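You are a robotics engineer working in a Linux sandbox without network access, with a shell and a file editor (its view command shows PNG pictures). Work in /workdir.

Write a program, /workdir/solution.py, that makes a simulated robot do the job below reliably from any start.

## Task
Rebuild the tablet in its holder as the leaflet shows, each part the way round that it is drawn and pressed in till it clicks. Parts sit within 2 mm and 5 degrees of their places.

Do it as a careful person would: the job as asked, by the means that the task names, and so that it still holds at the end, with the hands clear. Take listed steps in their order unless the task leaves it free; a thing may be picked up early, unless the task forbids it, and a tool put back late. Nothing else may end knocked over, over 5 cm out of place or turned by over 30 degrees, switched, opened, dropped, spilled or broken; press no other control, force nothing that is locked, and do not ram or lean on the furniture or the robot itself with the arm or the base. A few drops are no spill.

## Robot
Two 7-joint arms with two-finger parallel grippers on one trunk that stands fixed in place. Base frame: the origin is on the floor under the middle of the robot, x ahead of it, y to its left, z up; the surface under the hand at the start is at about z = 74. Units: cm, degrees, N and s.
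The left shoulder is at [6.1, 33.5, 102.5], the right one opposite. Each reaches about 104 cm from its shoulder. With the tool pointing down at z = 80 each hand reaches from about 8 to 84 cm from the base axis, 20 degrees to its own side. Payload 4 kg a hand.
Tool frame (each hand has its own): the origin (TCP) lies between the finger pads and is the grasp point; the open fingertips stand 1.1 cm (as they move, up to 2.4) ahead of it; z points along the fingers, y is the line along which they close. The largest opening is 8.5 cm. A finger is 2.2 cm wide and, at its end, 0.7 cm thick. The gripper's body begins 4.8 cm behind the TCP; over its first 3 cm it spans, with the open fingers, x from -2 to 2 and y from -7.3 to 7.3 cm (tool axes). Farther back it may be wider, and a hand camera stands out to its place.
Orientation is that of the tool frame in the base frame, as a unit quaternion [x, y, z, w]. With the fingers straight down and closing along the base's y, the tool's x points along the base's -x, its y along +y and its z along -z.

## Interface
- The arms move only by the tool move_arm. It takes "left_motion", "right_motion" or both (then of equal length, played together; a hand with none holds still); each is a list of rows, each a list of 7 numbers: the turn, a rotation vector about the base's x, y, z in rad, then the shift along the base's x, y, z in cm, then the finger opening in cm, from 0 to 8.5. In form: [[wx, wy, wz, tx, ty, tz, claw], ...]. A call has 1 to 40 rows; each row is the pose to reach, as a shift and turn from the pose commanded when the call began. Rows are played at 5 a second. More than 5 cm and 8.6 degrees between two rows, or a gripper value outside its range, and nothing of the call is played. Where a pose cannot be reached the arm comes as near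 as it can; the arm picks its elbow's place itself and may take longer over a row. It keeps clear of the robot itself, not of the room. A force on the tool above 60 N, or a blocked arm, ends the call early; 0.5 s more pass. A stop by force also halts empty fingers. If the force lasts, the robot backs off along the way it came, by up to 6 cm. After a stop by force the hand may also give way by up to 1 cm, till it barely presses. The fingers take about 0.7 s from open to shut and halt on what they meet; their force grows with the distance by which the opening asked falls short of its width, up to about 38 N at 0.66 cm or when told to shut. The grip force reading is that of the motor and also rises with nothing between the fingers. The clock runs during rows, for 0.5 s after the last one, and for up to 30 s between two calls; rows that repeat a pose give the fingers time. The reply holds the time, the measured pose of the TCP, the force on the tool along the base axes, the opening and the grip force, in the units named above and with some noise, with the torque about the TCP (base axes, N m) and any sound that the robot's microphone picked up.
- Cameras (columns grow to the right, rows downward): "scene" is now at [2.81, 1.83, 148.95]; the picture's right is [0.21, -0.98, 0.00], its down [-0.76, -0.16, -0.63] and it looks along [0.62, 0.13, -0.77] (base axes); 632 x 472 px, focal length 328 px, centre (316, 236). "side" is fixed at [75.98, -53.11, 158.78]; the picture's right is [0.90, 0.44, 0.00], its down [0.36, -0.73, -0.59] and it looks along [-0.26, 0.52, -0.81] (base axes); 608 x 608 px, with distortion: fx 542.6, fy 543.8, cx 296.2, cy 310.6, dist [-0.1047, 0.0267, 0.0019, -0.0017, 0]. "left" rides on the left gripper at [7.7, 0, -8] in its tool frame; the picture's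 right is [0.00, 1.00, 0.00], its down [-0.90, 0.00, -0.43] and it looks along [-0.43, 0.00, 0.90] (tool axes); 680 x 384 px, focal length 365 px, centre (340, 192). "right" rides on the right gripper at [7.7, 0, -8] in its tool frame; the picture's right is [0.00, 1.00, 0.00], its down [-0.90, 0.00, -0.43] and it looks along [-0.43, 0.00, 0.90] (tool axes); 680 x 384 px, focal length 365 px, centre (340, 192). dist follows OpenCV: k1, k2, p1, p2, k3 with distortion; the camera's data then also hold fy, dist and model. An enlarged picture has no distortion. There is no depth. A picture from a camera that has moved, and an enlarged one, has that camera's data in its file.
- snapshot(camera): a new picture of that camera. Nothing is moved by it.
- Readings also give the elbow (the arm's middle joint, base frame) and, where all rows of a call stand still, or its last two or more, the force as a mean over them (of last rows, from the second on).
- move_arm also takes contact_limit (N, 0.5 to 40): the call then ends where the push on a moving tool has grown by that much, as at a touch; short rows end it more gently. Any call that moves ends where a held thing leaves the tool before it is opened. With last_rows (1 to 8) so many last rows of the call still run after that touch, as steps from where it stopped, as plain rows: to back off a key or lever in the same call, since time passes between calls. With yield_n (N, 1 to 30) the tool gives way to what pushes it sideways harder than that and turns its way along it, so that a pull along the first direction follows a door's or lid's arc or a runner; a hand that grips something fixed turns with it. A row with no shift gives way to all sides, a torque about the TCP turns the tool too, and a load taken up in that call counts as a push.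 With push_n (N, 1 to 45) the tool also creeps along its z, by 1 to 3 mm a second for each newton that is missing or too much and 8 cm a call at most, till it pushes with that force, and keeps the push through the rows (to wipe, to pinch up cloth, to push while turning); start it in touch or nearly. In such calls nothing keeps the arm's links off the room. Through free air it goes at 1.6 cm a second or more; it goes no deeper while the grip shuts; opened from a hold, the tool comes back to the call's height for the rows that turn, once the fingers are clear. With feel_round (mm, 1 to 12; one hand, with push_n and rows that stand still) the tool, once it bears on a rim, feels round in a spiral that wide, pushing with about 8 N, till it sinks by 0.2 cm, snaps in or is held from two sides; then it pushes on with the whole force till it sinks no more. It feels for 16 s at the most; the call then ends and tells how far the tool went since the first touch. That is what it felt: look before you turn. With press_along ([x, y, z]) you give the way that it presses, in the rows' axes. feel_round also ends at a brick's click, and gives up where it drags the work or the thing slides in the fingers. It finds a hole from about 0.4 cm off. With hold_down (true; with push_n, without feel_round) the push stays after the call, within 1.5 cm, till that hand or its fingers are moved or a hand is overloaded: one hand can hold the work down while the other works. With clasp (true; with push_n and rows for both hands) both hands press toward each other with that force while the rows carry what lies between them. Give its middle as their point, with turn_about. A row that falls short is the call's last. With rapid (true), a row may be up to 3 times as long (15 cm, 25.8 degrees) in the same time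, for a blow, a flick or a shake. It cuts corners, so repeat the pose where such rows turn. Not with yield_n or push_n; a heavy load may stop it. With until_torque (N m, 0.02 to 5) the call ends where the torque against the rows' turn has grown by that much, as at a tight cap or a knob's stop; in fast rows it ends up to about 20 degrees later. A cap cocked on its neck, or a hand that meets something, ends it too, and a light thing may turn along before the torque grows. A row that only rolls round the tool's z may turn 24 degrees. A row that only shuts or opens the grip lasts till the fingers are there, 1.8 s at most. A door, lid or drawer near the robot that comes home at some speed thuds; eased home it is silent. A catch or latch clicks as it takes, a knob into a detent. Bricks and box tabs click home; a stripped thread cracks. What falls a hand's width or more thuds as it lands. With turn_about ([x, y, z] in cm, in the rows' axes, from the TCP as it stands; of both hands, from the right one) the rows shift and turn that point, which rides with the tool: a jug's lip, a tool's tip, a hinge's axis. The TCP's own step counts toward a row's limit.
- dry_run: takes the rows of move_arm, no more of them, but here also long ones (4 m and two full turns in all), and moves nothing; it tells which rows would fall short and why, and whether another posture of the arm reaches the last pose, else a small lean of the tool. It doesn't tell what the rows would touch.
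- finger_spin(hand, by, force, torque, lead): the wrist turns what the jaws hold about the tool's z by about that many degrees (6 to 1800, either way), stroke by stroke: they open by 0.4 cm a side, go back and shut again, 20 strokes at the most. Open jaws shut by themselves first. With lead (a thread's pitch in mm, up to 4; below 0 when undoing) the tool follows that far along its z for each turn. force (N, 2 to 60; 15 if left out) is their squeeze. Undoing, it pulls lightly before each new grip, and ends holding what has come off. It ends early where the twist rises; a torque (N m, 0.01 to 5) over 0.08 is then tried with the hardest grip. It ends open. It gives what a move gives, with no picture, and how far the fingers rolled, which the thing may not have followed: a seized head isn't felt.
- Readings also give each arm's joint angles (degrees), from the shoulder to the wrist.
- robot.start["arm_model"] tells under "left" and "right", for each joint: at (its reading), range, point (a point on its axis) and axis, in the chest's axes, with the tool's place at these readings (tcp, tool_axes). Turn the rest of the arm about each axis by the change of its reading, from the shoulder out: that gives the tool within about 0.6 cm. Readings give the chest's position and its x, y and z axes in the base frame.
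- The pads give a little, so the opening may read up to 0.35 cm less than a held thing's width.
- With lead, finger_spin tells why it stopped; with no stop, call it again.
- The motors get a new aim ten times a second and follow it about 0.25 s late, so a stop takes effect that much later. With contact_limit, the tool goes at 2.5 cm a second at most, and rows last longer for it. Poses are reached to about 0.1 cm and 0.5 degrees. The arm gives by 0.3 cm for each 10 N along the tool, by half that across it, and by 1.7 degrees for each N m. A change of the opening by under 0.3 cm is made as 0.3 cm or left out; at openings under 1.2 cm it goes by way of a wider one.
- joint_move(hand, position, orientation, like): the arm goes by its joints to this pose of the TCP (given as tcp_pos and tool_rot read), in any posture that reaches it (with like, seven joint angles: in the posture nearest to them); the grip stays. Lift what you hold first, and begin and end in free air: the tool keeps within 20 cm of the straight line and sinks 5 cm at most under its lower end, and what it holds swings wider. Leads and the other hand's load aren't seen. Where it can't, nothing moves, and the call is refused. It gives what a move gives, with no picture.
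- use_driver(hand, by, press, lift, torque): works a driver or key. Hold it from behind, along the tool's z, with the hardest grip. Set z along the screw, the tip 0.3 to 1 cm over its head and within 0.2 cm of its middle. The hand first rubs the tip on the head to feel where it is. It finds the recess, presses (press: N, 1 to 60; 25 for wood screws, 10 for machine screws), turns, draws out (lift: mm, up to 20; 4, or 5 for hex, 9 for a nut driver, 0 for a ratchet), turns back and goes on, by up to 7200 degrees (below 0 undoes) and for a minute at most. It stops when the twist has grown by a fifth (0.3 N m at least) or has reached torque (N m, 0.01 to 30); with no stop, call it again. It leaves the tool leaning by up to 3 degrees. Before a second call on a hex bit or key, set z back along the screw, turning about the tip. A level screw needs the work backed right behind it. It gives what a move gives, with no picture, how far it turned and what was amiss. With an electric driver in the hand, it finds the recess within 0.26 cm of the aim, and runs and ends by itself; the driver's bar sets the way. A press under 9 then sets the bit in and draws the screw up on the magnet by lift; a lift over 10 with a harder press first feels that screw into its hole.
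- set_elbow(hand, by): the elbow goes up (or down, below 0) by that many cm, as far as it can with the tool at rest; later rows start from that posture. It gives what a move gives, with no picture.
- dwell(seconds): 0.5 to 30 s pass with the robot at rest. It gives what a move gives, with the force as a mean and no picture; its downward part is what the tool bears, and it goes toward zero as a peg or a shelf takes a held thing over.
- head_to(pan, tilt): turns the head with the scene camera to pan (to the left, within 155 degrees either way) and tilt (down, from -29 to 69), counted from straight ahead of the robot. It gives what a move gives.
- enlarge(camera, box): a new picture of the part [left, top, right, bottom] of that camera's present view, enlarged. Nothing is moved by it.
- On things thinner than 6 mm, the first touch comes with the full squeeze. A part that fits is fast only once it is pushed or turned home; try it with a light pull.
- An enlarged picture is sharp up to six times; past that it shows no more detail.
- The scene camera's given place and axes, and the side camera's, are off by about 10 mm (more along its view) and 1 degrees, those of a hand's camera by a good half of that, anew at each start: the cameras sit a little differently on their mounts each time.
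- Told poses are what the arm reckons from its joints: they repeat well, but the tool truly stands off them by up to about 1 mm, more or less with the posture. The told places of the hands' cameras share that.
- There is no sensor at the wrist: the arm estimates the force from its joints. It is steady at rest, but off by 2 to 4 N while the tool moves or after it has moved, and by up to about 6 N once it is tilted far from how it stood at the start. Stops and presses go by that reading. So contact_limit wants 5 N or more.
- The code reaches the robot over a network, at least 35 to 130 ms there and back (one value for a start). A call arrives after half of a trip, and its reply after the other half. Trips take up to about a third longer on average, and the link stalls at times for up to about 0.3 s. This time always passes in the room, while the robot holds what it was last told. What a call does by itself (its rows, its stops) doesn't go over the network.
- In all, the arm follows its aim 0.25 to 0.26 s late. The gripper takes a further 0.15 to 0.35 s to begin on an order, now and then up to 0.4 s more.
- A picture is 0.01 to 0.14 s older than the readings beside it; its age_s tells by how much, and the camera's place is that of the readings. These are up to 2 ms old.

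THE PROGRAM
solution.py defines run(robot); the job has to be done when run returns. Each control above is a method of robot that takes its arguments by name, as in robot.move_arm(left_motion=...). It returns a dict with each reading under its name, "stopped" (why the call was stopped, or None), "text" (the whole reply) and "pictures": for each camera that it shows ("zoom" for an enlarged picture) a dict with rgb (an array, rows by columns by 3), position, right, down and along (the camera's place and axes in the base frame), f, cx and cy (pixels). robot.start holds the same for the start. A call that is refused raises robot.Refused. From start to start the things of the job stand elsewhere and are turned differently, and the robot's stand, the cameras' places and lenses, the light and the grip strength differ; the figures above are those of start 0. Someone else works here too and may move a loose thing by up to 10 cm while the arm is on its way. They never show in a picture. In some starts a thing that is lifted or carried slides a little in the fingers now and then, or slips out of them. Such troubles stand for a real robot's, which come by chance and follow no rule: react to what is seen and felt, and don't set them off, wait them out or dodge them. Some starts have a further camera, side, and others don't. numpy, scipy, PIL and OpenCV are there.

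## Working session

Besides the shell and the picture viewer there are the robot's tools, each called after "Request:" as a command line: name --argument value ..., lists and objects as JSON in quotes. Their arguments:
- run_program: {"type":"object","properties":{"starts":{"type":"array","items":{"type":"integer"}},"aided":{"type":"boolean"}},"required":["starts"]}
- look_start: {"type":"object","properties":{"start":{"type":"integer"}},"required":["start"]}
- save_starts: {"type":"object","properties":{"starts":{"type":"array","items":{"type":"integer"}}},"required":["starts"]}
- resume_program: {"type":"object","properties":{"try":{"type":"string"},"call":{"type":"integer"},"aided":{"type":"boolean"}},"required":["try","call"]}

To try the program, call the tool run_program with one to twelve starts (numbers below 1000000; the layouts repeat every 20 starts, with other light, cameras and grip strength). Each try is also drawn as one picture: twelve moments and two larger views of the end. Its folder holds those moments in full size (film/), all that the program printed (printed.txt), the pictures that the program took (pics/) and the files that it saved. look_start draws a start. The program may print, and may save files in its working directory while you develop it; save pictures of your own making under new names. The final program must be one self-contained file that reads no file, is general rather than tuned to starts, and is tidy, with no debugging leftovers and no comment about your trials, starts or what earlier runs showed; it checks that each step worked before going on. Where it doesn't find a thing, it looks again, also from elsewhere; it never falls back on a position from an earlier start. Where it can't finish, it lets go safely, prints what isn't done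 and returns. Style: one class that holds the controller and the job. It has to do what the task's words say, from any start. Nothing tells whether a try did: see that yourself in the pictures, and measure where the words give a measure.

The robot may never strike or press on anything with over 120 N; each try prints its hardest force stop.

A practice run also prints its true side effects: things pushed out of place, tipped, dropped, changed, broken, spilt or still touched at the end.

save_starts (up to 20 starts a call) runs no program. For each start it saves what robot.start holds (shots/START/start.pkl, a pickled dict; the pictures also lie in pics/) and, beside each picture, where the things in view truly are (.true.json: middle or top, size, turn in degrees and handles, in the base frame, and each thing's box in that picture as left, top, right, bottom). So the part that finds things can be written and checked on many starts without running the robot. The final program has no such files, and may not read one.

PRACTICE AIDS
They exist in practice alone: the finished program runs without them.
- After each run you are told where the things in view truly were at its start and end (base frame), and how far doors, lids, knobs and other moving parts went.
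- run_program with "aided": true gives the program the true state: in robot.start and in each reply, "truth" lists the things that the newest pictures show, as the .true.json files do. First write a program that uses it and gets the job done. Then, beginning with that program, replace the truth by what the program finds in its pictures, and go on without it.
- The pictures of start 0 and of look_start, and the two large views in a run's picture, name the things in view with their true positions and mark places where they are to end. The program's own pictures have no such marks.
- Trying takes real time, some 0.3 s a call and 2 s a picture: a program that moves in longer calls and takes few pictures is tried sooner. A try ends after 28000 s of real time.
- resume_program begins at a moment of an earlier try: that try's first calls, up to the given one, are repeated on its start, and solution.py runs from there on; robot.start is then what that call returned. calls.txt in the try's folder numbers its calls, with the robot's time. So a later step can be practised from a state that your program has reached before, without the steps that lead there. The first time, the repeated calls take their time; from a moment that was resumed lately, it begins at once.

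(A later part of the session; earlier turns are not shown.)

```bash
cd /workdir && sed -n 1,420p src/c_job.py
```

```text
# ---------------------------------------------------------------- the robot

DOWN = turn(y=180)
SIDEWAYS = turn(x=-90) @ turn(z=180)  # the fingers point along v and close upright
SHOULDER, WRIST = np.array([6.1, 33.5, 102.5]), 31.0
EASY_REACH, FULL_REACH = 72.0, 73.35   # from the shoulder to the wrist
HOME_JOINTS = [-30, 20, -25, 105, 12, 58, 70]
CORNER = 1.08                          # from a fingertip's middle to its corners
HOVER, CARRY = 4.5, 1.6                # heights for looking and for carrying
CAMERA_OVER, CAMERA_UNDER = 62, -52    # the steepest leans that keep a hand off the table
ATTEMPTS = 24


def tip(width):
    """How far the fingertips stand ahead of the TCP at an opening."""
    return 2.4 - 5.715 + np.sqrt(5.715 ** 2 - ((width - 1.4) / 2) ** 2)


def tips_at(lean, width, offset):
    """A leaning tool pose with the fingertips' lowest corner at the origin's height, `offset` beside it."""
    side = 1 if lean >= 0 else -1
    return shift(side * offset) @ turn(y=lean) @ DOWN @ shift(side * CORNER, 0, -tip(width))


def lowest(tool, width):
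    """The height of the fingertips' lowest point."""
    corners = [(x * CORNER, y * (width / 2 + 0.3), tip(width)) for x in (-1, 1) for y in (-1, 1)]
    return carry_points(tool, corners)[:, 2].min()


def grip_on(thing, axis, flip, lean, low, roll=0):
    """The tool's pose, in a part's frame, for gripping it across an axis, and the part's width there."""
    width, slope = 2 * thing.half["uv".index(axis)], np.tan(np.radians(max(abs(lean), 1)))
    pose = turn(z=flip + 90 * (axis == "u")) @ shift(z=low - width / 2 * np.sin(np.radians(abs(roll)))) @ turn(x=roll)
    return pose @ tips_at(lean, width, min(CORNER, 0.15 * (1 / slope - slope))), width


def cost_of(*plans):
    return sum(np.inf if plan is None else plan.cost for plan in plans)


class Setback(Exception):
    """A step went wrong; it may be tried again."""


class Rebuild:
    """The controller of both arms, and the job."""

    def __init__(self, robot):
        self.robot, self.reply = robot, robot.dwell(seconds=0.5)
        self.hands = [self.new_hand("left", 1), self.new_hand("right", -1)]
        self.poses = {}        # the tablet, and the parts that are in it
        self.loose = {thing.name: [] for thing in KINDS}  # where the other parts were seen lying
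        self.holder = None     # the tablet's pose at the start
        self.done = []         # the steps that are finished
        self.clicks = 0        # parts heard to click in, less those heard to pop out
        self.work = self.new_work()

    @staticmethod
    def new_work():
        """What is known about the step in hand."""
        return Record(last_seen=None,      # where its part was lost sight of
                      before=None,         # the table as it looked before that part was touched
                      astray=np.zeros(3),  # where the part lay when it was last found again
                      tries=0,             # how often it has been found there
                      stuck=False,         # whether drawing it into its place has failed
                      popped=False)        # whether any part has popped out

    def new_hand(self, name, side):
        hand = Record(name=name, side=side, shoulder=SHOULDER * [1, side, 1], claw=8.5, eye=np.eye(4),
                      floor=76.0, parked=False, held=None)
        hand.aim, hand.plain = self.tool(hand), self.robot.snapshot(camera=name)["pictures"][name]
        hand.mount = inverse(hand.aim) @ self.told_camera(hand.plain)
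        return hand

    # ------------------------------------------------------------ moving

    def tool(self, hand):
        pose = shift(*self.reply[hand.name + "_tcp_pos"])
        pose[:3, :3] = Rotation.from_quat(self.reply[hand.name + "_tool_rot"]).as_matrix()
        return pose

    def width(self, hand):
        return self.reply[hand.name + "_grip_width"]

    def force(self, hand):
        return np.array(self.reply[hand.name + "_force"])

    def holds(self, hand):
        return self.reply[hand.name + "_grip_force"] > 4 and self.width(hand) > hand.claw + 0.1

    @staticmethod
    def posture(hand, pose):
        """A tool pose as position, swing from straight down and spin, and the spin as the wrist has it."""
        axis = np.cross([0, 0, -1], pose[:3, 2])
        swing = axis * np.degrees(np.arccos(np.clip(-pose[2, 2], -1, 1))) / max(norm(axis), 1e-9)
        arm = pose[:3, 3] - WRIST * pose[:3, 2] - hand.shoulder
        bearing = np.degrees(np.arctan2(arm[1], arm[0]))
        wrist = (hand.side * (yaw_of(turn(*-swing) @ pose @ DOWN) - bearing) + 25) % 360 - 25
        return np.r_[pose[:3, 3], swing, bearing + hand.side * wrist], wrist

    @staticmethod
    def stretch(hand, pose):
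        return norm(pose[:3, 3] - WRIST * pose[:3, 2] - hand.shoulder)

    def reaches(self, hand, pose, reach=EASY_REACH):
        return self.stretch(hand, pose) <= reach and 5 <= self.posture(hand, pose)[1] <= 305

    def listen(self, reply):
        for line in reply["text"].splitlines():
            if line.startswith("heard"):
                self.clicks += line.count("snap") - line.count("pop")
                self.work.popped |= "pop" in line
        return reply

    def play(self, hand, rows, **options):
        """Plays (pose, opening) rows. The pose last commanded is kept in hand.aim."""
        hand.parked = False
        for first in range(0, len(rows), 40):
            motion = [[*Rotation.from_matrix((pose @ inverse(hand.aim))[:3, :3]).as_rotvec().tolist(),
                       *(pose[:3, 3] - hand.aim[:3, 3]).tolist(), float(np.clip(claw, 0, 8.5))]
                      for pose, claw in rows[first:first + 40]]
            self.reply = self.listen(self.robot.move_arm(**{hand.name + "_motion": motion}, **options))
            hand.aim, hand.claw = rows[first:first + 40][-1]
            miss = to_vector(inverse(hand.aim) @ self.tool(hand))
            astray = (norm(miss[:3]) > 1 or norm(miss[3:]) > 3) and norm(self.force(hand)) < 4
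            if self.reply["stopped"] or astray or "short" in self.reply["text"]:
                hand.aim = self.tool(hand)
                raise Setback(f"the {hand.name} arm stopped: {self.reply['stopped'] or 'out of reach'}")

    def path(self, hand, start, *targets, pace=4.0, claw=None):
        """Rows that lead straight from a pose through the targets."""
        rows, here = [], self.posture(hand, start)[0]
        for target in targets:
            way = self.posture(hand, target)[0] - here
            count = int(max(norm(way[:3]) / pace, np.hypot(norm(way[3:6]), way[6]) / 7.5)) + 1
            for k in range(1, count + 1):
                at = here + way * k / count
                rows.append((from_vector(at[:6]) @ turn(z=at[6]) @ DOWN, hand.claw if claw is None else claw))
            here = here + way
        return rows

    def move(self, hand, *targets, pace=4.0, claw=None, rest=1, **options):
        rows = self.path(hand, hand.aim, *targets, pace=pace, claw=claw)
        self.play(hand, rows + rows[-1:] * rest, **options)

    def feel(self, hand, target, limit=7):
        """Moves gently to a pose or till the hand meets something. Gives whether it got there."""
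        with suppress(Setback):
            self.move(hand, target, pace=0.35, contact_limit=limit)
            return True
        return False

    def travel(self, hand, target, claw=None):
        """Takes an empty hand to a pose: up first, across, then down."""
        for other in self.hands:
            if other is not hand and other.held is None:
                self.park(other)
        if np.allclose(hand.aim, target, atol=0.003) and claw in (None, hand.claw):
            return
        safe = hand.floor + HOVER + 2
        up, down = ([shift(z=safe - pose[2, 3]) @ pose] if pose[2, 3] < safe - 1 else [] for pose in (hand.aim, target))
        rows = self.path(hand, hand.aim, *up) + self.path(hand, *(up or [hand.aim]), *down, target, claw=claw)
        self.play(hand, rows + rows[-1:])

    def lift(self, hand):
        """Raises an empty hand from what it touches, gently at first; a stop on the way does not end that."""
        start = shift(z=max(0, self.tool(hand)[2, 3] - hand.aim[2, 3])) @ hand.aim
        for _ in range(3):
            with suppress(Setback):
                rows = self.path(hand, hand.aim, shift(z=0.8) @ start, pace=0.4)
                rows += self.path(hand, shift(z=0.8) @ start, shift(z=HOVER) @ start)
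                return self.play(hand, rows + rows[-1:])

    def park(self, hand):
        """Takes a hand up and aside, into a posture with room for its wrist either way."""
        if hand.parked:
            return
        home = shift(40, 44 * hand.side, 102) @ turn(z=90 * hand.side) @ DOWN
        if hand.aim[2, 3] < 96:
            aside = shift(48, 28 * hand.side, 100) @ shift(*-hand.aim[:3, 3]) @ hand.aim
            with suppress(Setback):
                self.move(hand, shift(z=3) @ hand.aim, home if hand.aim[2, 2] < -0.8 else aside)
        self.reply = self.listen(self.robot.joint_move(
            hand=hand.name, position=home[:3, 3].tolist(), like=HOME_JOINTS,
            orientation=Rotation.from_matrix(home[:3, :3]).as_quat().tolist()))
        hand.aim, hand.parked = home, True

    def leaned(self, hand, pose, pivot, least=0):
        """The pose, tipped about a point towards the shoulder just so far that the arm reaches it."""
        away = np.r_[pivot[:2] - hand.shoulder[:2], 0]
        axis = np.cross(away, [0, 0, 1]) / norm(away)
        for angle in range(least, 62, 2):
            tipped = shift(*pivot) @ turn(*axis * angle) @ shift(*-pivot) @ pose
            if self.reaches(hand, tipped):
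                return tipped
        raise Setback("a place is out of reach")

    def nearer_hand(self, place):
        return min(self.hands, key=lambda hand: norm(place - hand.shoulder))

    # ------------------------------------------------------------ looking

    @staticmethod
    def told_camera(picture):
        pose = shift(*picture["position"])
        axes = np.array([picture["right"], picture["down"], picture["along"]]).T
        pose[:3, :3] = Rotation.from_matrix(axes).as_matrix()
        return pose

    def look(self, hand, thing=None, pose=None, margin=0.6):
        """A picture from a hand's camera, enlarged on a thing if one is given, with the fingers masked."""
        if thing is None:
            picture = self.listen(self.robot.snapshot(camera=hand.name))["pictures"][hand.name]
        else:
            plain = hand.plain
            size = np.array(plain["rgb"].shape[1::-1], float)
            whole = Record(pose=self.tool(hand) @ hand.mount @ hand.eye, f=plain["f"], centre=size / 2)
            pixels = np.clip(project(whole, carry_points(pose, corners_of(thing, margin))), 0, size)
            half = size / 2 * np.clip(max(np.ptp(pixels, axis=0) / size), 1 / 6, 1)
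            middle = np.clip((pixels.min(0) + pixels.max(0)) / 2, half, size - half)
            frame = np.r_[middle - half, middle + half].tolist()
            picture = self.listen(self.robot.enlarge(camera=hand.name, box=frame))["pictures"]["zoom"]
        tool = self.told_camera(picture) @ inverse(hand.mount)
        tool[:3, 3] = self.reply[hand.name + "_tcp_pos"]
        view = Record(rgb=np.asarray(picture["rgb"], np.float32), tool=tool, pose=tool @ hand.mount @ hand.eye,
                      f=picture["f"], centre=np.array([picture["cx"], picture["cy"]]))
        view.clear = np.pad(np.ones(np.subtract(view.rgb.shape[:2], 8), np.float32), 4)
        gap = max(self.width(hand), 0) / 2
        for side in (-1, 1):
            hide(view, tool, [(x * wide, side * y, tip(2 * gap) + 0.1 - back) for x in (-1, 1)
                              for back, wide, thick in ((0, 1.2, 0.9), (3.7, 1.3, 1.7), (7.0, 1.5, 3.0))
                              for y in (gap - 0.05, gap + thick)])
        return view

    def above(self, hand, place, distance, spin=180, lean=0):
        """A tool pose with the camera over a place."""
        camera = hand.mount @ hand.eye
        pose = (shift(*place) @ turn(z=hand.side * spin) @ DOWN
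                @ shift(*-camera[:3, 3] + distance * np.array([0.25, 0, -0.97])))
        return self.leaned(hand, pose, place, lean)

    def beside(self, hand, over):
        """A second stand for a camera, a little way from a tool pose."""
        ways = [np.r_[(over[:3, :3] @ way)[:2], 0] for way in ((-6, 0, 0), (1, -6, 0), (1, 6, 0))]
        return min((shift(*way) @ over for way in ways if norm(way) > 4),
                   key=lambda stand: abs(self.stretch(hand, stand) - 50))

    def view_from_above(self, hand, place, distance, spin=180, lean=0):
        """Brings a hand's camera over a place, and takes a picture."""
        self.travel(hand, self.above(hand, place, distance, spin, lean), claw=8.5)
        return self.look(hand)

    # ------------------------------------------------------------ the tablet and the cameras

    def find_tablet(self):
        for place in np.array([(60, 6, 76), (60, 24, 76), (60, -16, 76), (46, 4, 76)], float):
            view = self.view_from_above(self.nearer_hand(place), place, 36)
            score, pose = search([view], TABLET.shapes, place, 22)[0]
            if score > 0.4:
                self.poses[TABLET.name] = pose
                return
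        raise Setback("the tablet is not to be seen")

    def calibrate(self, hand):
        """Finds how a hand's camera really sits, from views of the empty tablet and a touch of its floor."""
        sightings, tablet = [], self.poses[TABLET.name]
        for spin, lean in ((180, 0), (250, 0), (180, 24), (100, 0), (30, 0)):
            view = self.view_from_above(hand, tablet[:3, 3], 22, spin, lean)
            guess = search([view], TABLET.shapes, tablet[:3, 3], 4)[0][1]
            pose, match = best_of(fit([view], TABLET.edges, at_height(view, guess, height), 0.5, [1, 1, 1, 1, 1, 2])
                                  for height in guess[2, 3] + np.arange(-2, 2.1, 0.5))
            if match > 0.5:
                sightings.append((view.tool @ hand.mount, inverse(view.pose) @ pose))
                tablet = self.solve_eye(hand, sightings, tablet)
        if len(sightings) < 3:
            raise Setback("the tablet's marks are not to be seen")
        touch = self.pressing_pose(hand, tablet @ shift(-3.1 * hand.side, -2.5), 0.5)
        self.travel(hand, shift(z=1) @ touch, claw=0.5)
        self.move(hand, shift(z=-0.6) @ touch, pace=0.25)
        felt = tablet[2, 3] + self.tool(hand)[2, 3] - touch[2, 3]
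        if felt - tablet[2, 3] < -0.45:
            felt = None
        self.move(hand, shift(z=HOVER) @ touch)
        self.poses[TABLET.name] = self.holder = self.solve_eye(hand, sightings, tablet, felt)
        hand.floor = self.holder[2, 3]

    @staticmethod
    def solve_eye(hand, sightings, tablet, floor=None):
        def misfit(values):
            eye, pose = from_vector(values[:6]), shift(*values[6:9]) @ turn(z=values[9])
            errors = [to_vector(inverse(pose) @ told @ eye @ seen) / [0.04, 0.04, 0.05, 0.2, 0.2, 0.07]
                      for told, seen in sightings]
            return np.r_[np.ravel(errors), values[:6], 0 if floor is None else (values[8] - floor) / 0.01]

        values = least_squares(misfit, np.r_[to_vector(hand.eye), tablet[:3, 3], yaw_of(tablet)], loss="soft_l1").x
        hand.eye = from_vector(values[:6])
        return shift(*values[6:9]) @ turn(z=values[9])

    def refresh(self, hand, base, thing=None, pose=None):
        """Notes where a base is, as this hand sees it in its present posture, past a part at a pose."""
        edges, known = base.edges, self.poses[base.name]
        if base is BOARD:  # the shields hide too much of it
            inside = inverse(self.poses[TABLET.name]) @ known
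            self.poses[base.name] = self.refresh(hand, TABLET, thing, pose) @ inside
            return self.poses[base.name]
        for other, into, seat in self.done:
            if into is base:
                edges = edges[outside(other.shapes[0], edges[:, :2] - seat[:2, 3]) > 0.1]
        view = self.look(hand, base, known)
        if thing is not None:
            hide(view, pose, corners_of(thing, 0.15))
        known = levelled(known, hand.floor + (STEPS[-3][2][2, 3] if base is COVER else 0))
        seen, match = best_of(fit([view], edges, known, reach, [0.3, 0.3, 0.04, 0, 0, 0.3]) for reach in (0.25, 0.8))
        if match > 0.5:
            self.poses[base.name] = seen
        return self.poses[base.name]

    # ------------------------------------------------------------ finding parts

    def missing(self, thing):
        needed = sum(step[0] is thing for step in STEPS[len(self.done):])
        return needed - len(self.loose[thing.name])

    def as_drawn(self, thing, pose):
        """Of the poses in which a part looks the same, the first from the way it is drawn."""
        turned, slack = yaw_of(pose) - yaw_of(self.poses[TABLET.name]), min(thing.span, 90) / 2
        return pose @ turn(z=(turned + slack) % thing.span - slack - turned)

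    def in_tablet(self, place, margin=0.0):
        return covers(TABLET, self.poses[TABLET.name], place, margin)

    def loose_near(self, place, margin):
        """The loose parts that are known to lie within a margin of a place, with their poses."""
        return [(thing, pose) for thing in KINDS for pose in self.loose[thing.name]
                if covers(thing, pose, place, margin)]

    def occupied(self, place):
        return self.in_tablet(place, 0.5) or bool(self.loose_near(place, 0.1))

    def shows_other(self, view, place):
        """Whether another loose part, perhaps shifted a little, is what a picture shows at a place."""
        for other, known in self.loose_near(place, 2):
            guess = search([view], other.shapes, known[:3, 3], 2, other.span)[0][1]
            pose, match = fit([view], other.edges, guess, 0.4, [1, 1, 0, 0, 0, 5])
            if match > 0.75 and covers(other, pose, place, 0.1):
                return True
        return False

    def survey(self, place, things):
        """Looks round a place for things, and notes where they lie."""
        hand = self.nearer_hand(np.r_[place[:2], 76])
        place = np.r_[place[:2], hand.floor + (STAND if things == [COVER] else PEDESTAL)]
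        wide = self.view_from_above(hand, place, 36 if things[0].half.max() > 3 else 32)
        for thing in things:
            for score, guess in search([wide], thing.shapes, place, 18, thing.span)[:4]:
                if score < 0.15 or not self.missing(thing):
                    break
                if self.occupied(guess[:3, 3]):
                    continue
                view = self.look(hand, thing, guess, 1.0)
                fits = [fit([view], thing.edges, at_height(view, guess, height), 0.8, [1, 1, 0.1, 0, 0, 8])
                        for height in (place[2], hand.floor + (MAT + TABLE) / 2 - thing.foot)]
                pose, match = max(fits, key=lambda entry: entry[1] + 0.12 * (entry is fits[0]))
                if match > thing.likeness:
                    self.loose[thing.name].append(self.as_drawn(thing, pose))

    def survey_table(self):
        tablet = self.poses[TABLET.name]
        things = [thing for thing in KINDS if thing is not COVER]
        for place, large in (((27, -1, 0), False), ((-27, 2, 0), True)):
            self.survey(carry_points(tablet, place), [t for t in things if (t.half.max() > 3) == large])

    def find(self, thing):
        """Where a part of this kind lies face up; looks for it if that is not known."""
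        side = -1 if thing.half.max() > 3 else 1
        places = [(28, 20), (34, 10), (28, 30)] if thing is COVER else []
        places += [(side * u, v) for u, v in ((27, -1), (34, 7), (34, -10), (18, -12), (18, 4), (0, -4), (0, -18),
                                              (46, -4), (-22, -4))]
        for u, v in places:
            if self.loose[thing.name]:
                break
            self.survey(carry_points(self.poses[TABLET.name], (u, v, 0)), [thing])
        if not self.loose[thing.name]:
            raise Setback("it is not to be seen")
        self.work.last_seen = self.loose[thing.name][-1][:3, 3]
        return self.loose[thing.name].pop()

    def overview(self, start, end):
        """Takes a picture of the way from one place to another, to tell later what has changed there."""
        hand = self.nearer_hand(start)
        middle = np.r_[(start + end)[:2] / 2 - (3, 0), hand.floor]
        self.park(hand)  # coming from there, the arm casts the same shadow each time
        self.work.before = Record(hand=hand, middle=middle, start=start, view=self.view_from_above(hand, middle, 42))

    def trace(self, thing):
        """Finds a part that has gone astray by what has changed on the table. Gives how it lies, and its pose."""
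        work, before = self.work, self.work.before
        self.park(before.hand)
        view = self.view_from_above(before.hand, before.middle, 42)
        patches = changes(before.view, view, before.middle[2] - 0.5)
        for patch in patches:
            patch.share = patch.area / np.prod(2 * thing.half)
            patch.vacated = norm((patch.place - before.start)[:2]) < 1
            patch.place = at_height(view, shift(*patch.place), self.ground(patch.place))[:3, 3]
            patch.doubt = (norm(patch.place - work.last_seen) + 20 * (patch.vacated or patch.share > 5)
                           + 40 * max(0, 0.5 - patch.share))
        patches = sorted((patch for patch in patches if patch.share > 0.04), key=lambda patch: patch.doubt)
        spots = [(patch.doubt, patch.place, max(0.9, patch.radius - thing.half.max())) for patch in patches[:3]]
        spots.append((20, np.r_[work.last_seen[:2], self.ground(work.last_seen)], 3.0))
        for _, place, radius in sorted(spots, key=lambda spot: spot[0]):
            found = self.recognise(thing, place, radius + 0.4 * norm(thing.half), view)
            if found is not None:
                work.last_seen = found[1][:3, 3]
                return found
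        self.survey(work.last_seen, [thing])
        for patch in patches[:1]:
            if self.missing(thing) and patch.share > 0.15 and not patch.vacated and self.count_try(patch.place) < 5:
```

```bash
cd /workdir && sed -n 420,700p src/c_job.py
```

```text
            if self.missing(thing) and patch.share > 0.15 and not patch.vacated and self.count_try(patch.place) < 5:
                self.drag(shift(*patch.place), np.full(2, thing.half.min()), work.tries)
                raise Setback("it lies so that it cannot be made out")
        return thing, self.find(thing)

    def ground(self, place):
        """About the height at which a part would lie at a place."""
        return (0.2 if self.in_tablet(place) else TABLE + 0.4) + self.holder[2, 3]

    def recognise(self, thing, place, radius, overview):
        """Looks round a place for a part that may lie any way up. Gives how it lies and its pose, or None."""
        hand, views, found = self.nearer_hand(place), [], [(1.15, None)]
        over = self.above(hand, place, 26, lean=12)
        for stand in (over, self.beside(hand, over)):
            self.travel(hand, stand, claw=8.5)
            views.append(self.look(hand, thing, shift(*place), radius + 0.5 * norm(thing.half)))
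        heights = hand.floor + np.arange(TABLE - 0.15, 2 if thing is COVER or self.in_tablet(place, 2) else 0, 0.4)
        for lie, score, guess in candidates(views[0], thing, place, radius):
            pose, match = locate(views, lie, guess, heights)
            face = carry_points(pose, floor_grid(lie.half, 8) + [0, 0, lie.height])
            middle, new = face.mean((0, 1)), sample(overview.changed, project(overview, face)).mean() > 0.3
            by_stand = norm((middle - self.work.before.start)[:2])
            marks = markings(views, thing, pose) if lie is thing else 0
            if lie is thing:
                shows = score > 0.4 and marks > 0.45
            else:
                clear_back = lie.height == thing.height and new and score > 0.6 and match > 1
                empty_stand = abs(middle[2] - hand.floor - PEDESTAL) < 0.3 and (by_stand < 0.8 or not new)
                shows = (clear_back or stands_out(views[0], lie, pose)) and not empty_stand
            ground = hand.floor + (0 if self.in_tablet(middle, -0.4) else MAT if by_stand < 2.2 else TABLE)
            possible = (shows and match > 0.68 and ground - 0.4 < pose[2, 3] + lie.foot < heights[-1] + 0.25
                        and (new or not self.occupied(middle)) and not self.shows_other(views[0], middle))
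            LOGREC(thing, lie, score, match, new, possible, pose)
            if possible:
                merit = score + match + 0.4 * marks - 0.1 * (tilt_of(guess) > 1)
                found.append((merit, (lie, self.as_drawn(lie, pose))))
        return max(found, key=lambda entry: entry[0])[1]

    def sight(self, hand, thing, pose, margin=1.0, depth=0.0):
        """Looks at a part that should lie near a pose, within `depth` of its height. Gives the picture and its pose."""
        view = self.look(hand, thing, pose, margin)
        spread = [1, 1, 0.15, 0.7, 0.4, 3] if thing is COVER else [1, 1, depth, 0, 0, 5]
        fits = [fit([view], thing.edges, pose, 0.8 * margin, spread)]
        if fits[0][1] < thing.likeness:
            radius = margin + 1 + 0.3 * thing.half.max()
            view = self.look(hand, thing, pose, radius + 0.5)
            for _, guess in search([view], thing.shapes, pose[:3, 3], radius, thing.span)[:3]:
                turned = (yaw_of(guess) - yaw_of(pose) + thing.span / 2) % thing.span - thing.span / 2
                if abs(turned) < 50:
                    guess = levelled(shift(*guess[:3, 3]) @ turn(z=yaw_of(pose) + turned))
                    fits.append(fit([view], thing.edges, guess, 0.4, spread))
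                    break
        pose, match = best_of(fits)
        if match < 0.75 * thing.likeness:
            raise Setback("it does not lie where it should")
        return view, pose

    def measure(self, hand, thing, pose, over):
        """A lying part's exact pose, from two pictures; the hand ends `over` it."""
        views, rays = [], []
        for stand in (self.beside(hand, over), over):
            self.travel(hand, stand)
            view, pose = self.sight(hand, thing, pose, depth=0.3)
            views.append(view)
            rays.append((pose[:3, 3] - view.pose[:3, 3], view.pose[:3, 3]))
        (first, start), (second, end) = rays
        pose[:3, 3] = end + np.linalg.lstsq(np.c_[second, -first], start - end, rcond=None)[0][0] * second
        pose, match = fit(views, thing.edges, pose, 0.15, [0.3, 0.3, 0.3, 0, 0, 2])
        if match < 0.6 or not TABLE - 0.3 < pose[2, 3] + thing.foot - hand.floor < 2:
            raise Setback("it does not lie flat where it was seen")
        for height in hand.floor + np.array([PEDESTAL, MAT, TABLE]):
            if abs(pose[2, 3] - height) < 0.15:
                pose = at_height(views[-1], pose, (pose[2, 3] + height) / 2)
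        return pose

    def free_spot(self, hand):
        """A bare spot of the table before the tablet that both hands reach."""
        spots = [self.poses[TABLET.name] @ shift(u, v, TABLE) for u in (-4, 0, 4) for v in (-12, -16)]
        view, costs = self.view_from_above(hand, spots[2][:3, 3], 28), []
        for spot in spots:
            colours = sample(softened(view, spot[:3, 3], 0.2), project(view, carry_points(spot, floor_grid((3, 3), 3))))
            far = max(self.stretch(each, shift(z=HOVER + 2.5) @ spot @ DOWN) for each in self.hands)
            costs.append(abs(colours - np.median(colours, axis=(0, 1))).max() + 10 * max(0, abs(far - 66) - 4))
        return spots[np.argmin(costs)]

    # ------------------------------------------------------------ handling parts

    def plan(self, thing, pose, goal, steepest, axes, aside=np.eye(4)):
        """The hand and grip that take a part from its pose to the goal with the least lean, or None."""
        plans = []
        low = thing.low if abs(pose[2, 3] - self.holder[2, 3] - PEDESTAL) < 0.4 else min(-0.06, thing.low + 0.2)
        for hand, axis, flip, lean, roll in itertools.product(
                self.hands, axes, (0, 180), range(-steepest, steepest + 1, 2), (0, -3, 3, -6, 6)):
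            grip, width = grip_on(thing, axis, flip, lean, low - 0.003 * abs(lean), roll)
            ends = [shift(z=HOVER) @ end @ aside @ grip for end in (pose, goal)]
            stretch = max(self.stretch(hand, end) for end in ends)
            if stretch <= FULL_REACH and all(self.reaches(hand, end, FULL_REACH) for end in ends):
                wrists = [self.posture(hand, end)[1] for end in ends]
                cost = (max(lean, -2 * lean) + 8 * abs(roll) + 2 * hand.parked + 8 * max(0, stretch - EASY_REACH)
                        + 0.02 * abs(wrists[0] - wrists[1]) + 0.01 * abs(wrists[0] - 180)
                        + 0.03 * max(0, 30 - min(wrists), max(wrists) - 270))
                plans.append(Record(cost=cost, hand=hand, grip=aside @ grip, width=width))
        return min(plans, key=lambda plan: plan.cost, default=None)

    def approach(self, pose, plan):
        """Takes the open hand to where it will come at a part from."""
        if plan is None:
            raise Setback("it is out of reach")
        over = shift(z=HOVER) @ pose @ plan.grip
        if over[2, 2] > -0.7:
            over = shift(z=2.5) @ pose @ plan.grip @ shift(z=-HOVER)
        self.travel(plan.hand, over, claw=min(8.5, plan.width + 0.8))
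        return over

    def grasp(self, thing, pose, plan, slack):
        """Feels down beside a part whose size is known to within `slack`, grips it and lifts it, and it alone."""
        hand, target = plan.hand, pose @ plan.grip
        self.feel(hand, target, 9)
        short, opening = self.tool(hand)[2, 3] - target[2, 3], hand.claw
        if short > thing.height + slack - 0.37:
            raise Setback("there is no room for the fingers")
        for height in max(0, short - 0.15), short + 0.27:  # the second is clear of the pockets' rims
            self.move(hand, shift(z=height) @ target, claw=plan.width - slack - 0.05, rest=3)
            if not self.holds(hand) or abs(self.width(hand) - plan.width) > slack:
                break
            before = self.look(hand)
            hand.held = inverse(before.tool) @ pose
            self.move(hand, shift(z=short + 0.9) @ target, pace=0.45)
            if not comes_along(before, self.look(hand), thing, pose):
                return
            self.move(hand, shift(z=height) @ target, pace=0.3)
            self.move(hand, hand.aim, claw=opening, rest=3)
            hand.held = None
        raise Setback("the grip missed it")

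    def pick(self, thing, pose, plan):
        """Measures a lying part, grips it, lifts it and notes how it sits in the fingers."""
        over, hand = self.approach(pose, plan), plan.hand
        pose = self.measure(hand, thing, pose, over)
        lifted = shift(z=max(1.2, hand.floor + CARRY - pose[2, 3])) @ pose @ plan.grip
        self.move(hand, lifted, rest=0)
        self.grasp(thing, pose, plan, 0.25)
        hand.held = hand.held @ turn(z=-yaw_of(plan.grip @ hand.held))
        if not self.look_at_held(hand, thing):
            raise Setback("the grip missed it")
        self.move(hand, lifted, pace=0.7, rest=0)

    def look_at_held(self, hand, thing):
        """Checks that a part is still held, and notes how. Gives whether it could be seen."""
        if not self.holds(hand):
            raise Setback("it slipped out of the fingers")
        view = self.look(hand, thing, self.tool(hand) @ hand.held)
        pose, match = best_of(fit([view], thing.edges, view.tool @ hand.held, reach, [0.2, 0.2, 0, 0, 0, 0.1])
                              for reach in (0.4, 1.0))
        if match > 0.5:
            hand.held = inverse(view.tool) @ pose
        return match > 0.5

    def set_down(self, hand, thing, goal, base=None):
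        """Carries a held part over the goal, lowers it and lets go. With a base the goal is a place in that."""
        place = goal if base is None else self.poses[base.name] @ goal
        height = max(hand.floor, place[2, 3]) + CARRY
        self.move(hand, *[levelled(end, height) @ inverse(hand.held) for end in (hand.aim @ hand.held, place)],
                  pace=3.0, rest=2)
        self.look_at_held(hand, thing)
        ground = place[2, 3] + 0.03
        if base is not None:
            place = self.refresh(hand, base, thing, self.tool(hand) @ hand.held) @ goal
            ground = self.poses[base.name][2, 3] + thing.clear
        target = place @ inverse(hand.held)
        target = shift(z=max(0, ground - lowest(target, self.width(hand)))) @ target
        self.move(hand, shift(z=0.5) @ target, pace=0.5, contact_limit=10)
        self.move(hand, target, pace=0.15)
        self.release(hand)
        return place

    def release(self, hand, opening=0.3):
        """Opens the fingers a little and lifts them."""
        if hand.held is not None:
            self.work.last_seen, hand.held = (hand.aim @ hand.held)[:3, 3], None
        with suppress(Setback):
            self.move(hand, hand.aim, claw=min(8.5, self.width(hand) + opening), rest=3)
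        self.lift(hand)

    def bring(self, thing, pose, base, seat):
        """Lays a part in its place, by way of the table if no one grip suits both ends. Gives the hand."""
        goal, axes = shift(z=DETENT) @ seat, thing.across
        place = self.poses[base.name] @ goal
        plan = self.plan(thing, pose, place, 16, axes)
        if cost_of(plan) > (99 if thing is BOARD else 20):
            spot = self.free_spot(self.nearer_hand(pose[:3, 3]))
            relays = [(self.plan(thing, pose, rest, 30, axes), self.plan(thing, rest, place, 30, axes), rest)
                      for rest in (spot @ turn(z=yaw) for yaw in (0, 70, -70))]
            first, second, rest = min(relays, key=lambda relay: cost_of(*relay[:2]))
            if cost_of(first, second) + 10 < cost_of(plan):
                self.pick(thing, pose, first)
                pose, plan = self.set_down(first.hand, thing, rest), second
        self.pick(thing, pose, plan)
        self.set_down(plan.hand, thing, goal, base)
        return plan.hand

    # ------------------------------------------------------------ parts that have gone astray

    def count_try(self, place):
        """How often the part has been found at this place before."""
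        work = self.work
        work.tries = work.tries + 1 if norm((place - work.astray)[:2]) < 0.8 else 0
        work.astray = place
        return work.tries

    def drag(self, top, half, choice):
        """Moves a part towards open ground: drawn by its top or swept along, the best way or one that is next best."""
        tablet, place = self.poses[TABLET.name], top[:3, 3]
        u, v, _ = carry_points(inverse(tablet), place)
        homeward = tablet[:2, :2] @ ((3.1 * np.sign(u) - u, -1.5 - v) if self.in_tablet(place) else (-u, -14 - v))
        lure = 0.04 * homeward / norm(homeward) + 0.5 * top[:2, 2]

        def cost(way):
            stations = [shift(*far * way) @ levelled(top) for far in (1.3, 2.6)]
            return np.mean([clutter(self.work.before.view, station, half + 0.5) for station in stations]) - lure @ way

        way = sorted((turn(z=angle)[:2, 0] for angle in range(0, 360, 45)), key=cost)[2 * choice % 7]
        hand, spot = self.nearer_hand(place), shift(*place) @ turn(z=yaw_of(tablet))
        flat = tilt_of(self.pressing_pose(hand, spot) @ DOWN) < 1  # flat fingertips may overhang the part
        ahead, sink = 0.7 if flat else min(0.6, 0.7 * half.min()), 0
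        if choice % 2 and not self.in_tablet(place) and half.max() < 3:
            ahead, sink = -half.max() - 1.3, 0.3
        self.draw(hand, shift(*ahead * way, -sink) @ spot, shift(*(2.6 - min(0, ahead)) * way), 0, 0.5)

    def grips_by_room(self, lie, lying):
        """The ways to grip a part, as axis and shift from its middle; those with most room for the fingers first."""
        (block, pose), grips = block_round(lie, lying), []
        for (axis, across), side in itertools.product(zip("uv", np.eye(2)), (0, -1, 1)):
            along = across[::-1]
            aside = shift(*side * along * max(0.75, 0.6 * block.half @ along))
            fingers = [pose @ aside @ shift(*way * across * (block.half + 0.65)) for way in (-1, 1)]
            cost = max(clutter(self.work.before.view, finger, 0.55 * across + 1.1 * along) for finger in fingers)
            cost += max(0, abs(across @ pose[:2, :2].T @ lying[:2, 2]) - 0.35)  # what it leans on is in the way
            if block.half @ across < 3.9:
                grips.append((cost + 0.03 * abs(side) + 0.03 * (axis not in lie.across), axis, aside))
        return [grip[1:] for grip in sorted(grips, key=lambda grip: grip[0])]

    def clear_away(self, block, pose, axis, aside, rests):
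        """Takes whatever fills a block to one of some poses on open ground. Gives that pose."""
        plan, rest = min(((self.plan(block, pose, rest, 30, axis, aside), rest) for rest in rests),
                         key=lambda entry: cost_of(entry[0]))
        over, hand = self.approach(pose, plan), plan.hand
        self.grasp(block, pose, plan, 0.55)
        self.move(hand, shift(z=-2) @ over, pace=0.5)
        return self.set_down(hand, block, rest)

    def turning_spot(self, spot, across):
        """The hand that can lean far over at a spot, its heading there, and how a part has to lie for it."""
        hand = max(self.hands, key=lambda each: norm(spot[:3, 3] - each.shoulder))
        for angle in (25, 15, 5, -5):
            heading = shift(*spot[:3, 3]) @ turn(z=-angle * hand.side)
            if self.stretch(hand, heading @ turn(z=180) @ tips_at(CAMERA_OVER, 2, 0)) > 38:
                break
        return hand, heading, heading @ turn(z=-90 * (across == "u"))

    def turn_over(self, hand, thing, lie, pose, heading):
        """Grips a part that stands on an edge or lies face down, leans the hand far over and lets it topple."""
        across = lie.across[0]
        first, last = (0, CAMERA_OVER) if lie.height > thing.height else (CAMERA_OVER, CAMERA_UNDER)
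        grip, width = grip_on(lie, across, 180, first, -0.08)
        to_end = max(0, lie.half["vu".index(across)] - 0.9) * grip[:2, 2]
        self.pick(lie, pose, Record(hand=hand, grip=shift(*-to_end) @ grip, width=width))
        target = heading @ turn(z=180 * (last > 0)) @ tips_at(last, self.width(hand), 0)
        foot = carry_points(target @ hand.held, corners_of(lie, 0))[:, 2].min()
        target = shift(z=0.1 + max(0, heading[2, 3] - foot)) @ target
        height = max(hand.floor + 5, target[2, 3] + 3)
        self.move(hand, *[shift(z=height - end[2, 3]) @ end for end in (hand.aim, target)], pace=3.0)
        self.feel(hand, target)
        self.release(hand, 1.2)

    def fetch(self, thing, lie, pose, base, seat):
        """Lays a part that has gone astray in its place; tries another way each time. Gives the hand."""
        rounds, tries = divmod(self.count_try(pose[:3, 3]), 3)
        block, upright = block_round(lie, pose)
        grips = self.grips_by_room(lie, pose)
        if tries == 2 or not grips:
```

```bash
cd /workdir && sed -n 700,980p src/c_job.py
```

```text
        if tries == 2 or not grips:
            self.drag(pose @ shift(z=lie.height), block.half, rounds)
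            raise Setback("it had to be drawn clear")
        axis, aside = grips[(2 * rounds + tries) % len(grips)]
        if lie is not thing:
            hand, heading, rest = self.turning_spot(self.free_spot(self.nearer_hand(pose[:3, 3])), lie.across[0])
            self.clear_away(block, upright, axis, aside, [rest, rest @ turn(z=180)])
            self.turn_over(hand, thing, lie, rest, heading)
            self.work.tries = -1
            raise Setback("it had to be turned over")
        self.work.stuck = False
        if tilt_of(pose) > 6 or aside[:2, 3].any() or axis not in thing.across:
            if thing is BOARD:  # it is too thin to be taken up again from the table
                place = self.poses[base.name] @ seat
                self.clear_away(block, upright, axis, aside, [place @ shift(z=0.4), place @ shift(0, -5, 0.3)])
                raise Setback("it had to be laid on the tablet")
            spot = self.free_spot(self.nearer_hand(pose[:3, 3]))
            pose = self.clear_away(block, upright, axis, aside, [spot @ turn(z=yaw) for yaw in (0, 70, -70)])
        return self.bring(thing, levelled(pose), base, seat)

    # ------------------------------------------------------------ pressing

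    def pressing_pose(self, hand, spot, claw=0.0):
        """The pose in which a hand's fingertips touch a spot; spread ones stand side by side along u."""
        wrist = self.posture(hand, hand.aim)[1]
        poses = [(max(lean, -2 * lean) + 0.02 * abs(self.posture(hand, pose)[1] - wrist), pose)
                 for lean in range(-12, 41, 2) for spin in ((90, 270) if claw > 1 else (0, 90, 180, 270))
                 for pose in [spot @ turn(z=spin) @ tips_at(lean, claw, CORNER if lean == 0 else 0)]
                 if self.reaches(hand, shift(z=HOVER) @ pose)]
        if not poses:
            raise Setback("a place is out of reach")
        return min(poses, key=lambda entry: entry[0])[1]

    @staticmethod
    def dive(hand, depth):
        """The shift that presses straight down: the arm's give would else push outward."""
        inward = hand.shoulder[:2] - hand.aim[:2, 3]
        return shift(*0.2 * depth * inward / norm(inward), -depth)

    def draw(self, hand, spot, way, claw, depth):
        """Sets the fingertips on what lies at a spot, presses as far as `depth` and draws that along."""
        touch = self.pressing_pose(hand, spot, claw)
        self.travel(hand, shift(z=HOVER) @ touch, claw=claw)
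        if not self.feel(hand, self.dive(hand, 0.35) @ touch, 8):
            depth += 0.25
        if depth > 0.35:
            self.move(hand, self.dive(hand, depth - 0.35) @ hand.aim, pace=0.3)
        with suppress(Setback):
            self.move(hand, way @ hand.aim, pace=0.12 + 0.05 * norm(to_vector(inverse(touch) @ way @ touch)[:3]),
                      rest=2, contact_limit=14)
        self.lift(hand)

    def hover(self, hand, thing, pose):
        """Takes a hand over a part, and so far back that its fingers do not hide the part."""
        claw = thing.spread * (thing is COVER)
        touch = self.pressing_pose(hand, levelled(pose) @ shift(z=thing.height), claw)
        over = shift(z=HOVER + 2 * (thing is COVER)) @ touch
        corners = carry_points(inverse(over) @ pose, corners_of(thing, 0.3))
        hidden = np.max(1.2 - 0.61 * (corners[:, 2] - 2.5) - corners[:, 0]) * (claw == 0)
        self.travel(hand, self.leaned(hand, over @ shift(-np.clip(hidden, 0, 3)), pose[:3, 3]), claw=claw)

    def misfit(self, hand, thing, base, seat, pose):
        """Looks at a part near a pose. Gives where it and its place are, how it is off, and if it is face up."""
        self.hover(hand, thing, pose)
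        place = (self.poses[base.name] if thing is COVER else self.refresh(hand, base, thing, pose)) @ seat
        view, pose = self.sight(hand, thing, levelled(pose, place[2, 3]), 2.0 if thing is COVER else 0.7)
        error = to_vector(inverse(place) @ pose)
        return Record(pose=pose, place=place, way=-error[:2], off=norm(error[:2]),
                      turned=abs(error[5]) * (thing.span > 1), face_up=markings([view], thing, pose) > 0.3)

    def square(self, hand, thing, base, seat, pose, sure):
        """Draws a part that lies at or beside its place into that place, harder while it sticks. Gives the place."""
        depth, last = 0.35, np.inf
        for attempt in range(6):
            seen = self.misfit(hand, thing, base, seat, pose)
            if not (sure or seen.face_up):
                raise Setback("it does not seem to lie face up")
            slack = 0.12 + 0.025 * attempt
            if seen.off < slack and seen.turned < min(2.5 + 0.3 * attempt, np.degrees(slack / norm(thing.half))):
                return seen.place
            depth, last = min(1.2, depth + 0.4 * (seen.off > max(slack, 0.7 * last))), seen.off
            u, v = thing.presses[0]
            if thing is COVER and depth > 0.35:  # this eases its leading edge, which may have sunk behind the wall
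                v = -4.9 * np.sign(seen.way[1])
            pose, lying = seen.place, levelled(seen.pose)
            goal = levelled(pose, lying[2, 3]) if thing.span > 1 else shift(*(pose - lying)[:2, 3]) @ lying
            self.draw(hand, lying @ shift(u, v, thing.height), goal @ inverse(lying), thing.spread, depth)
        self.work.stuck = True
        raise Setback("it does not go into its place")

    def press(self, hand, spot):
        """Presses on a spot with shut fingertips, harder and harder and giving way to the sides, till a click."""
        touch = self.pressing_pose(hand, spot)
        self.travel(hand, shift(z=HOVER) @ touch, claw=0)
        self.move(hand, shift(z=0.4) @ touch, pace=2, rest=2)
        rest, clicks, aim, load = self.force(hand), self.clicks, touch, np.zeros(3)
        with suppress(Setback):
            while self.clicks == clicks and load[2] < 46 and aim[2, 3] > touch[2, 3] - 3.5:
                give = load[:2] - np.clip(load[:2], -2, 2)
                aim = shift(*give / 40) @ self.dive(hand, 0.4) @ aim
                stir = [shift(x, y) @ aim for x, y in ((0.2, 0), (0, 0.2), (-0.2, 0), (0, -0.2)) if load[2] > 24]
                self.move(hand, aim, *stir, aim, pace=0.3, rest=0)
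                load = self.force(hand) - rest
            self.move(hand, touch, pace=0.5, rest=0)
        self.lift(hand)

    def press_home(self, hand, thing, base, place):
        """Presses a part in; if one has popped out meanwhile, also those near it."""
        spots = [place @ shift(u + aside, v + aside, thing.height)
                 for (u, v), aside in zip(thing.presses * 3, (0, 0.15, -0.15))]
        others = [self.poses[into.name] @ seat @ shift(*other.presses[0], other.height)
                  for other, into, seat in self.done if (base is COVER) == (COVER in (other, into))]
        others.sort(key=lambda spot: norm(spot[:3, 3] - place[:3, 3]))
        for spot in spots + others[:4] * (self.work.popped and thing is not COVER):
            if self.clicks <= len(self.done):
                self.press(hand, spot)
        if self.clicks <= len(self.done):
            raise Setback("it does not click in")

    # ------------------------------------------------------------ the back cover

    @staticmethod
    def hinged(cover, tilt):
        """A pose of the cover with its near edge raised about its far edge."""
        return cover @ shift(*FAR_EDGE) @ turn(x=-tilt) @ shift(*-FAR_EDGE)

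    @staticmethod
    def under_edge(grip, pitch, width, back=0.0):
        """A grip on the cover's near edge, opened about its lower pad, drawn back and pitched about that edge."""
        return (shift(*NEAR_EDGE) @ turn(x=-pitch) @ shift(*-NEAR_EDGE) @ grip
                @ shift(0, (width - THICKNESS) / 2, tip(THICKNESS) - tip(width) - back))

    def pinch_cover(self, hand, cover):
        """Slides a finger under the cover's near edge, shuts the grip and raises that edge."""
        grip = shift(*NEAR_EDGE) @ SIDEWAYS @ shift(0, THICKNESS / 2, 1.9 - tip(THICKNESS))
        ready = shift(z=-0.15) @ cover @ self.under_edge(grip, 34, 3.0)
        before = cover @ shift(y=-3.2) @ inverse(cover) @ ready
        self.travel(hand, before, claw=3.0)
        self.move(hand, ready, pace=0.8)
        self.play(hand, [(cover @ self.under_edge(grip, 34, width), width) for width in (2.8, 2.5, 2.2, 2.0, 2.0)])
        rows = []
        for share in np.linspace(0, 1, 13)[1:]:
            pitch = 34 * (1 - share)
            width = (THICKNESS + 1.9 * np.sin(np.radians(pitch))) / np.cos(np.radians(pitch))
            claw = width - 0.4 if width > 1.6 else 0
            rows.append((self.hinged(cover, 16 * share) @ self.under_edge(grip, pitch, width), claw))
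        self.play(hand, rows + rows[-1:] * 2)
        if abs(self.width(hand) - THICKNESS) > 0.25:
            raise Setback("the grip missed it")
        hand.held = inverse(grip)

    def carry_cover(self, hand, cover, seat):
        """Draws the cover back from the leaflet's side and takes it over the tablet."""
        height = cover[2, 3] + 1.5
        back = levelled(shift(y=cover[1, 3] - seat[1, 3]) @ seat @ shift(y=-1), height)
        raised = levelled(cover, height)
        stations = [raised, shift(*back[:2, 3] - cover[:2, 3] + [3, 0]) @ raised, back]
        stations += [shift(y=share * (seat[1, 3] - back[1, 3])) @ back for share in (0.25, 0.5, 0.75, 1)]
        tools = [next(tool for tilt in range(16, 80, 4) for tool in [self.hinged(station, tilt) @ inverse(hand.held)]
                      if self.stretch(hand, tool) > 34 or tilt > 70) for station in stations]
        self.move(hand, *tools, pace=2.0, rest=0)
        self.move(hand, shift(z=0.8) @ self.hinged(seat, 13) @ inverse(hand.held), pace=1.0, rest=2)

    def lay_cover(self, hand, seat):
        """Sets the held cover's far edge on the tablet and lets its near edge slide off the finger."""
        other, expected = self.hands[0], self.tool(hand) @ hand.held
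        self.view_from_above(other, expected[:3, 3], 30)
        view = self.look(other, COVER, expected, 2.0)
        pose, match = best_of(fit([view], COVER.edges, expected @ shift(y=slid), 1.0, [1, 1, 0.3, 3, 3, 3])
                              for slid in (0, 1.2))
        if match > 0.4:
            hand.held = inverse(self.tool(hand)) @ pose
        grip = inverse(hand.held)
        depth = carry_points(grip, (0, 0, tip(THICKNESS)))[1] - NEAR_EDGE[1]
        self.move(hand, shift(z=0.05) @ self.hinged(seat, 13) @ grip, pace=0.2)
        hand.held, self.work.last_seen = None, seat[:3, 3]
        rows = [(self.hinged(seat, 13) @ self.under_edge(grip, 0, width), width) for width in (1.3, 1.9, 2.5, 3, 3)]
        for share in np.linspace(0, 1, 9)[1:]:
            rows.append((self.hinged(seat, 13 - 3.5 * share) @ self.under_edge(grip, 32 * share, 3), 3))
        for share in np.linspace(0, 1, 13)[1:]:
            drawn_back = self.under_edge(grip, 32 + 8 * share, 3, share * depth)
            rows.append((self.hinged(seat, 9.5 - 6 * share) @ drawn_back, 3))
        self.play(hand, rows)
        self.move(hand, seat @ shift(y=-1.5, z=0.2) @ inverse(seat) @ hand.aim, pace=0.3, rest=0)
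        self.move(hand, shift(-2, 0, 8) @ hand.aim)

    def bring_cover(self, cover, seat):
        """Lays the cover on the tablet. Gives the hand that is nearer to it."""
        hand = self.hands[1]
        over = self.leaned(hand, cover @ shift(0, -3, 14) @ turn(z=270) @ DOWN, cover[:3, 3])
        cover = self.measure(hand, COVER, cover, over)
        if cover[2, 3] < hand.floor + STAND - 0.6:
            raise Setback("it lies too low for a finger to get under it")
        self.pinch_cover(hand, cover)
        self.carry_cover(hand, cover, seat)
        self.lay_cover(hand, seat @ shift(y=0.15))  # too far is easier to put right than too near
        return self.nearer_hand(seat[:3, 3])

    # ------------------------------------------------------------ the job

    def lay_in(self, thing, base, seat):
        """Gets a part to its place from wherever it is. Gives the hand at work, and its pose if it lay there."""
        place, fresh = self.poses[base.name] @ seat, self.work.before is None
        if fresh:
            lie, pose = thing, self.find(thing)
            self.overview(pose[:3, 3], place[:3, 3])
        else:
            lie, pose = self.trace(thing)
        error = to_vector(inverse(place) @ pose)
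        far, angle = (8, 60) if thing is BOARD else (0.6 * thing.half.min(), 20)
        near = norm(error[:2]) < far and abs(error[5]) * (thing.span > 1) < angle and self.in_tablet(pose[:3, 3])
        if lie is thing and near and (thing is COVER or not self.work.stuck):
            return self.nearer_hand(place[:3, 3]), levelled(pose, place[2, 3])
        if thing is COVER:
            return self.bring_cover(pose, place), None
        return self.bring(thing, pose, base, seat) if fresh else self.fetch(thing, lie, pose, base, seat), None

    def fit_part(self, thing, base, seat):
        """One attempt at a step, from whatever state the last one left."""
        hand = self.nearer_hand(carry_points(self.poses[base.name], seat[:3, 3]))
        if self.clicks <= len(self.done):
            hand, found = self.lay_in(thing, base, seat)
            pose = self.poses[base.name] @ seat if found is None else found
            place = self.square(hand, thing, base, shift(z=DETENT) @ seat, pose, found is not None)
            self.press_home(hand, thing, base, place)
        seen = self.misfit(hand, thing, base, seat, self.poses[base.name] @ seat)
        if seen.off > 0.2 or seen.turned > 5 or self.clicks <= len(self.done):
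            self.clicks -= seen.off > 0.5
            raise Setback("it does not sit right in its place")
        self.poses[thing.name] = seen.pose

    def recover(self):
        """Puts down what is held and lifts the hands."""
        for hand in self.hands:
            if hand.held is not None and self.holds(hand):
                with suppress(Setback):
                    drop = hand.floor + TABLE - lowest(hand.aim, self.width(hand))
                    self.move(hand, shift(z=drop) @ hand.aim, pace=0.3, contact_limit=6)
            if not hand.parked:
                self.release(hand)

    def prepare(self):
        for hand in self.hands:
            self.park(hand)
        self.find_tablet()
        for hand in self.hands:
            self.calibrate(hand)
        self.survey_table()

    def persist(self, name, task, *arguments):
        """Tries a task a few times. Gives whether it worked."""
        self.work = self.new_work()
        for _ in range(ATTEMPTS):
            try:
                task(*arguments)
                return True
            except (Setback, self.robot.Refused) as trouble:
                print(f"{name}: {trouble}")
                self.recover()
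        return False

    def do_step(self, step):
        return self.persist(step[0].name, self.fit_part, *step)

    def run(self):
        if self.persist(TABLET.name, self.prepare):
            for step in STEPS:
                if not self.do_step(step):
                    break
                self.done.append(step)
        for hand in self.hands:
            with suppress(self.robot.Refused):
                self.park(hand)
        left = [step[0].name for step in STEPS[len(self.done):]]
        print("Not fitted: " + ", ".join(left) if left else "The tablet is rebuilt.")


def run(robot):
    Rebuild(robot).run()
```

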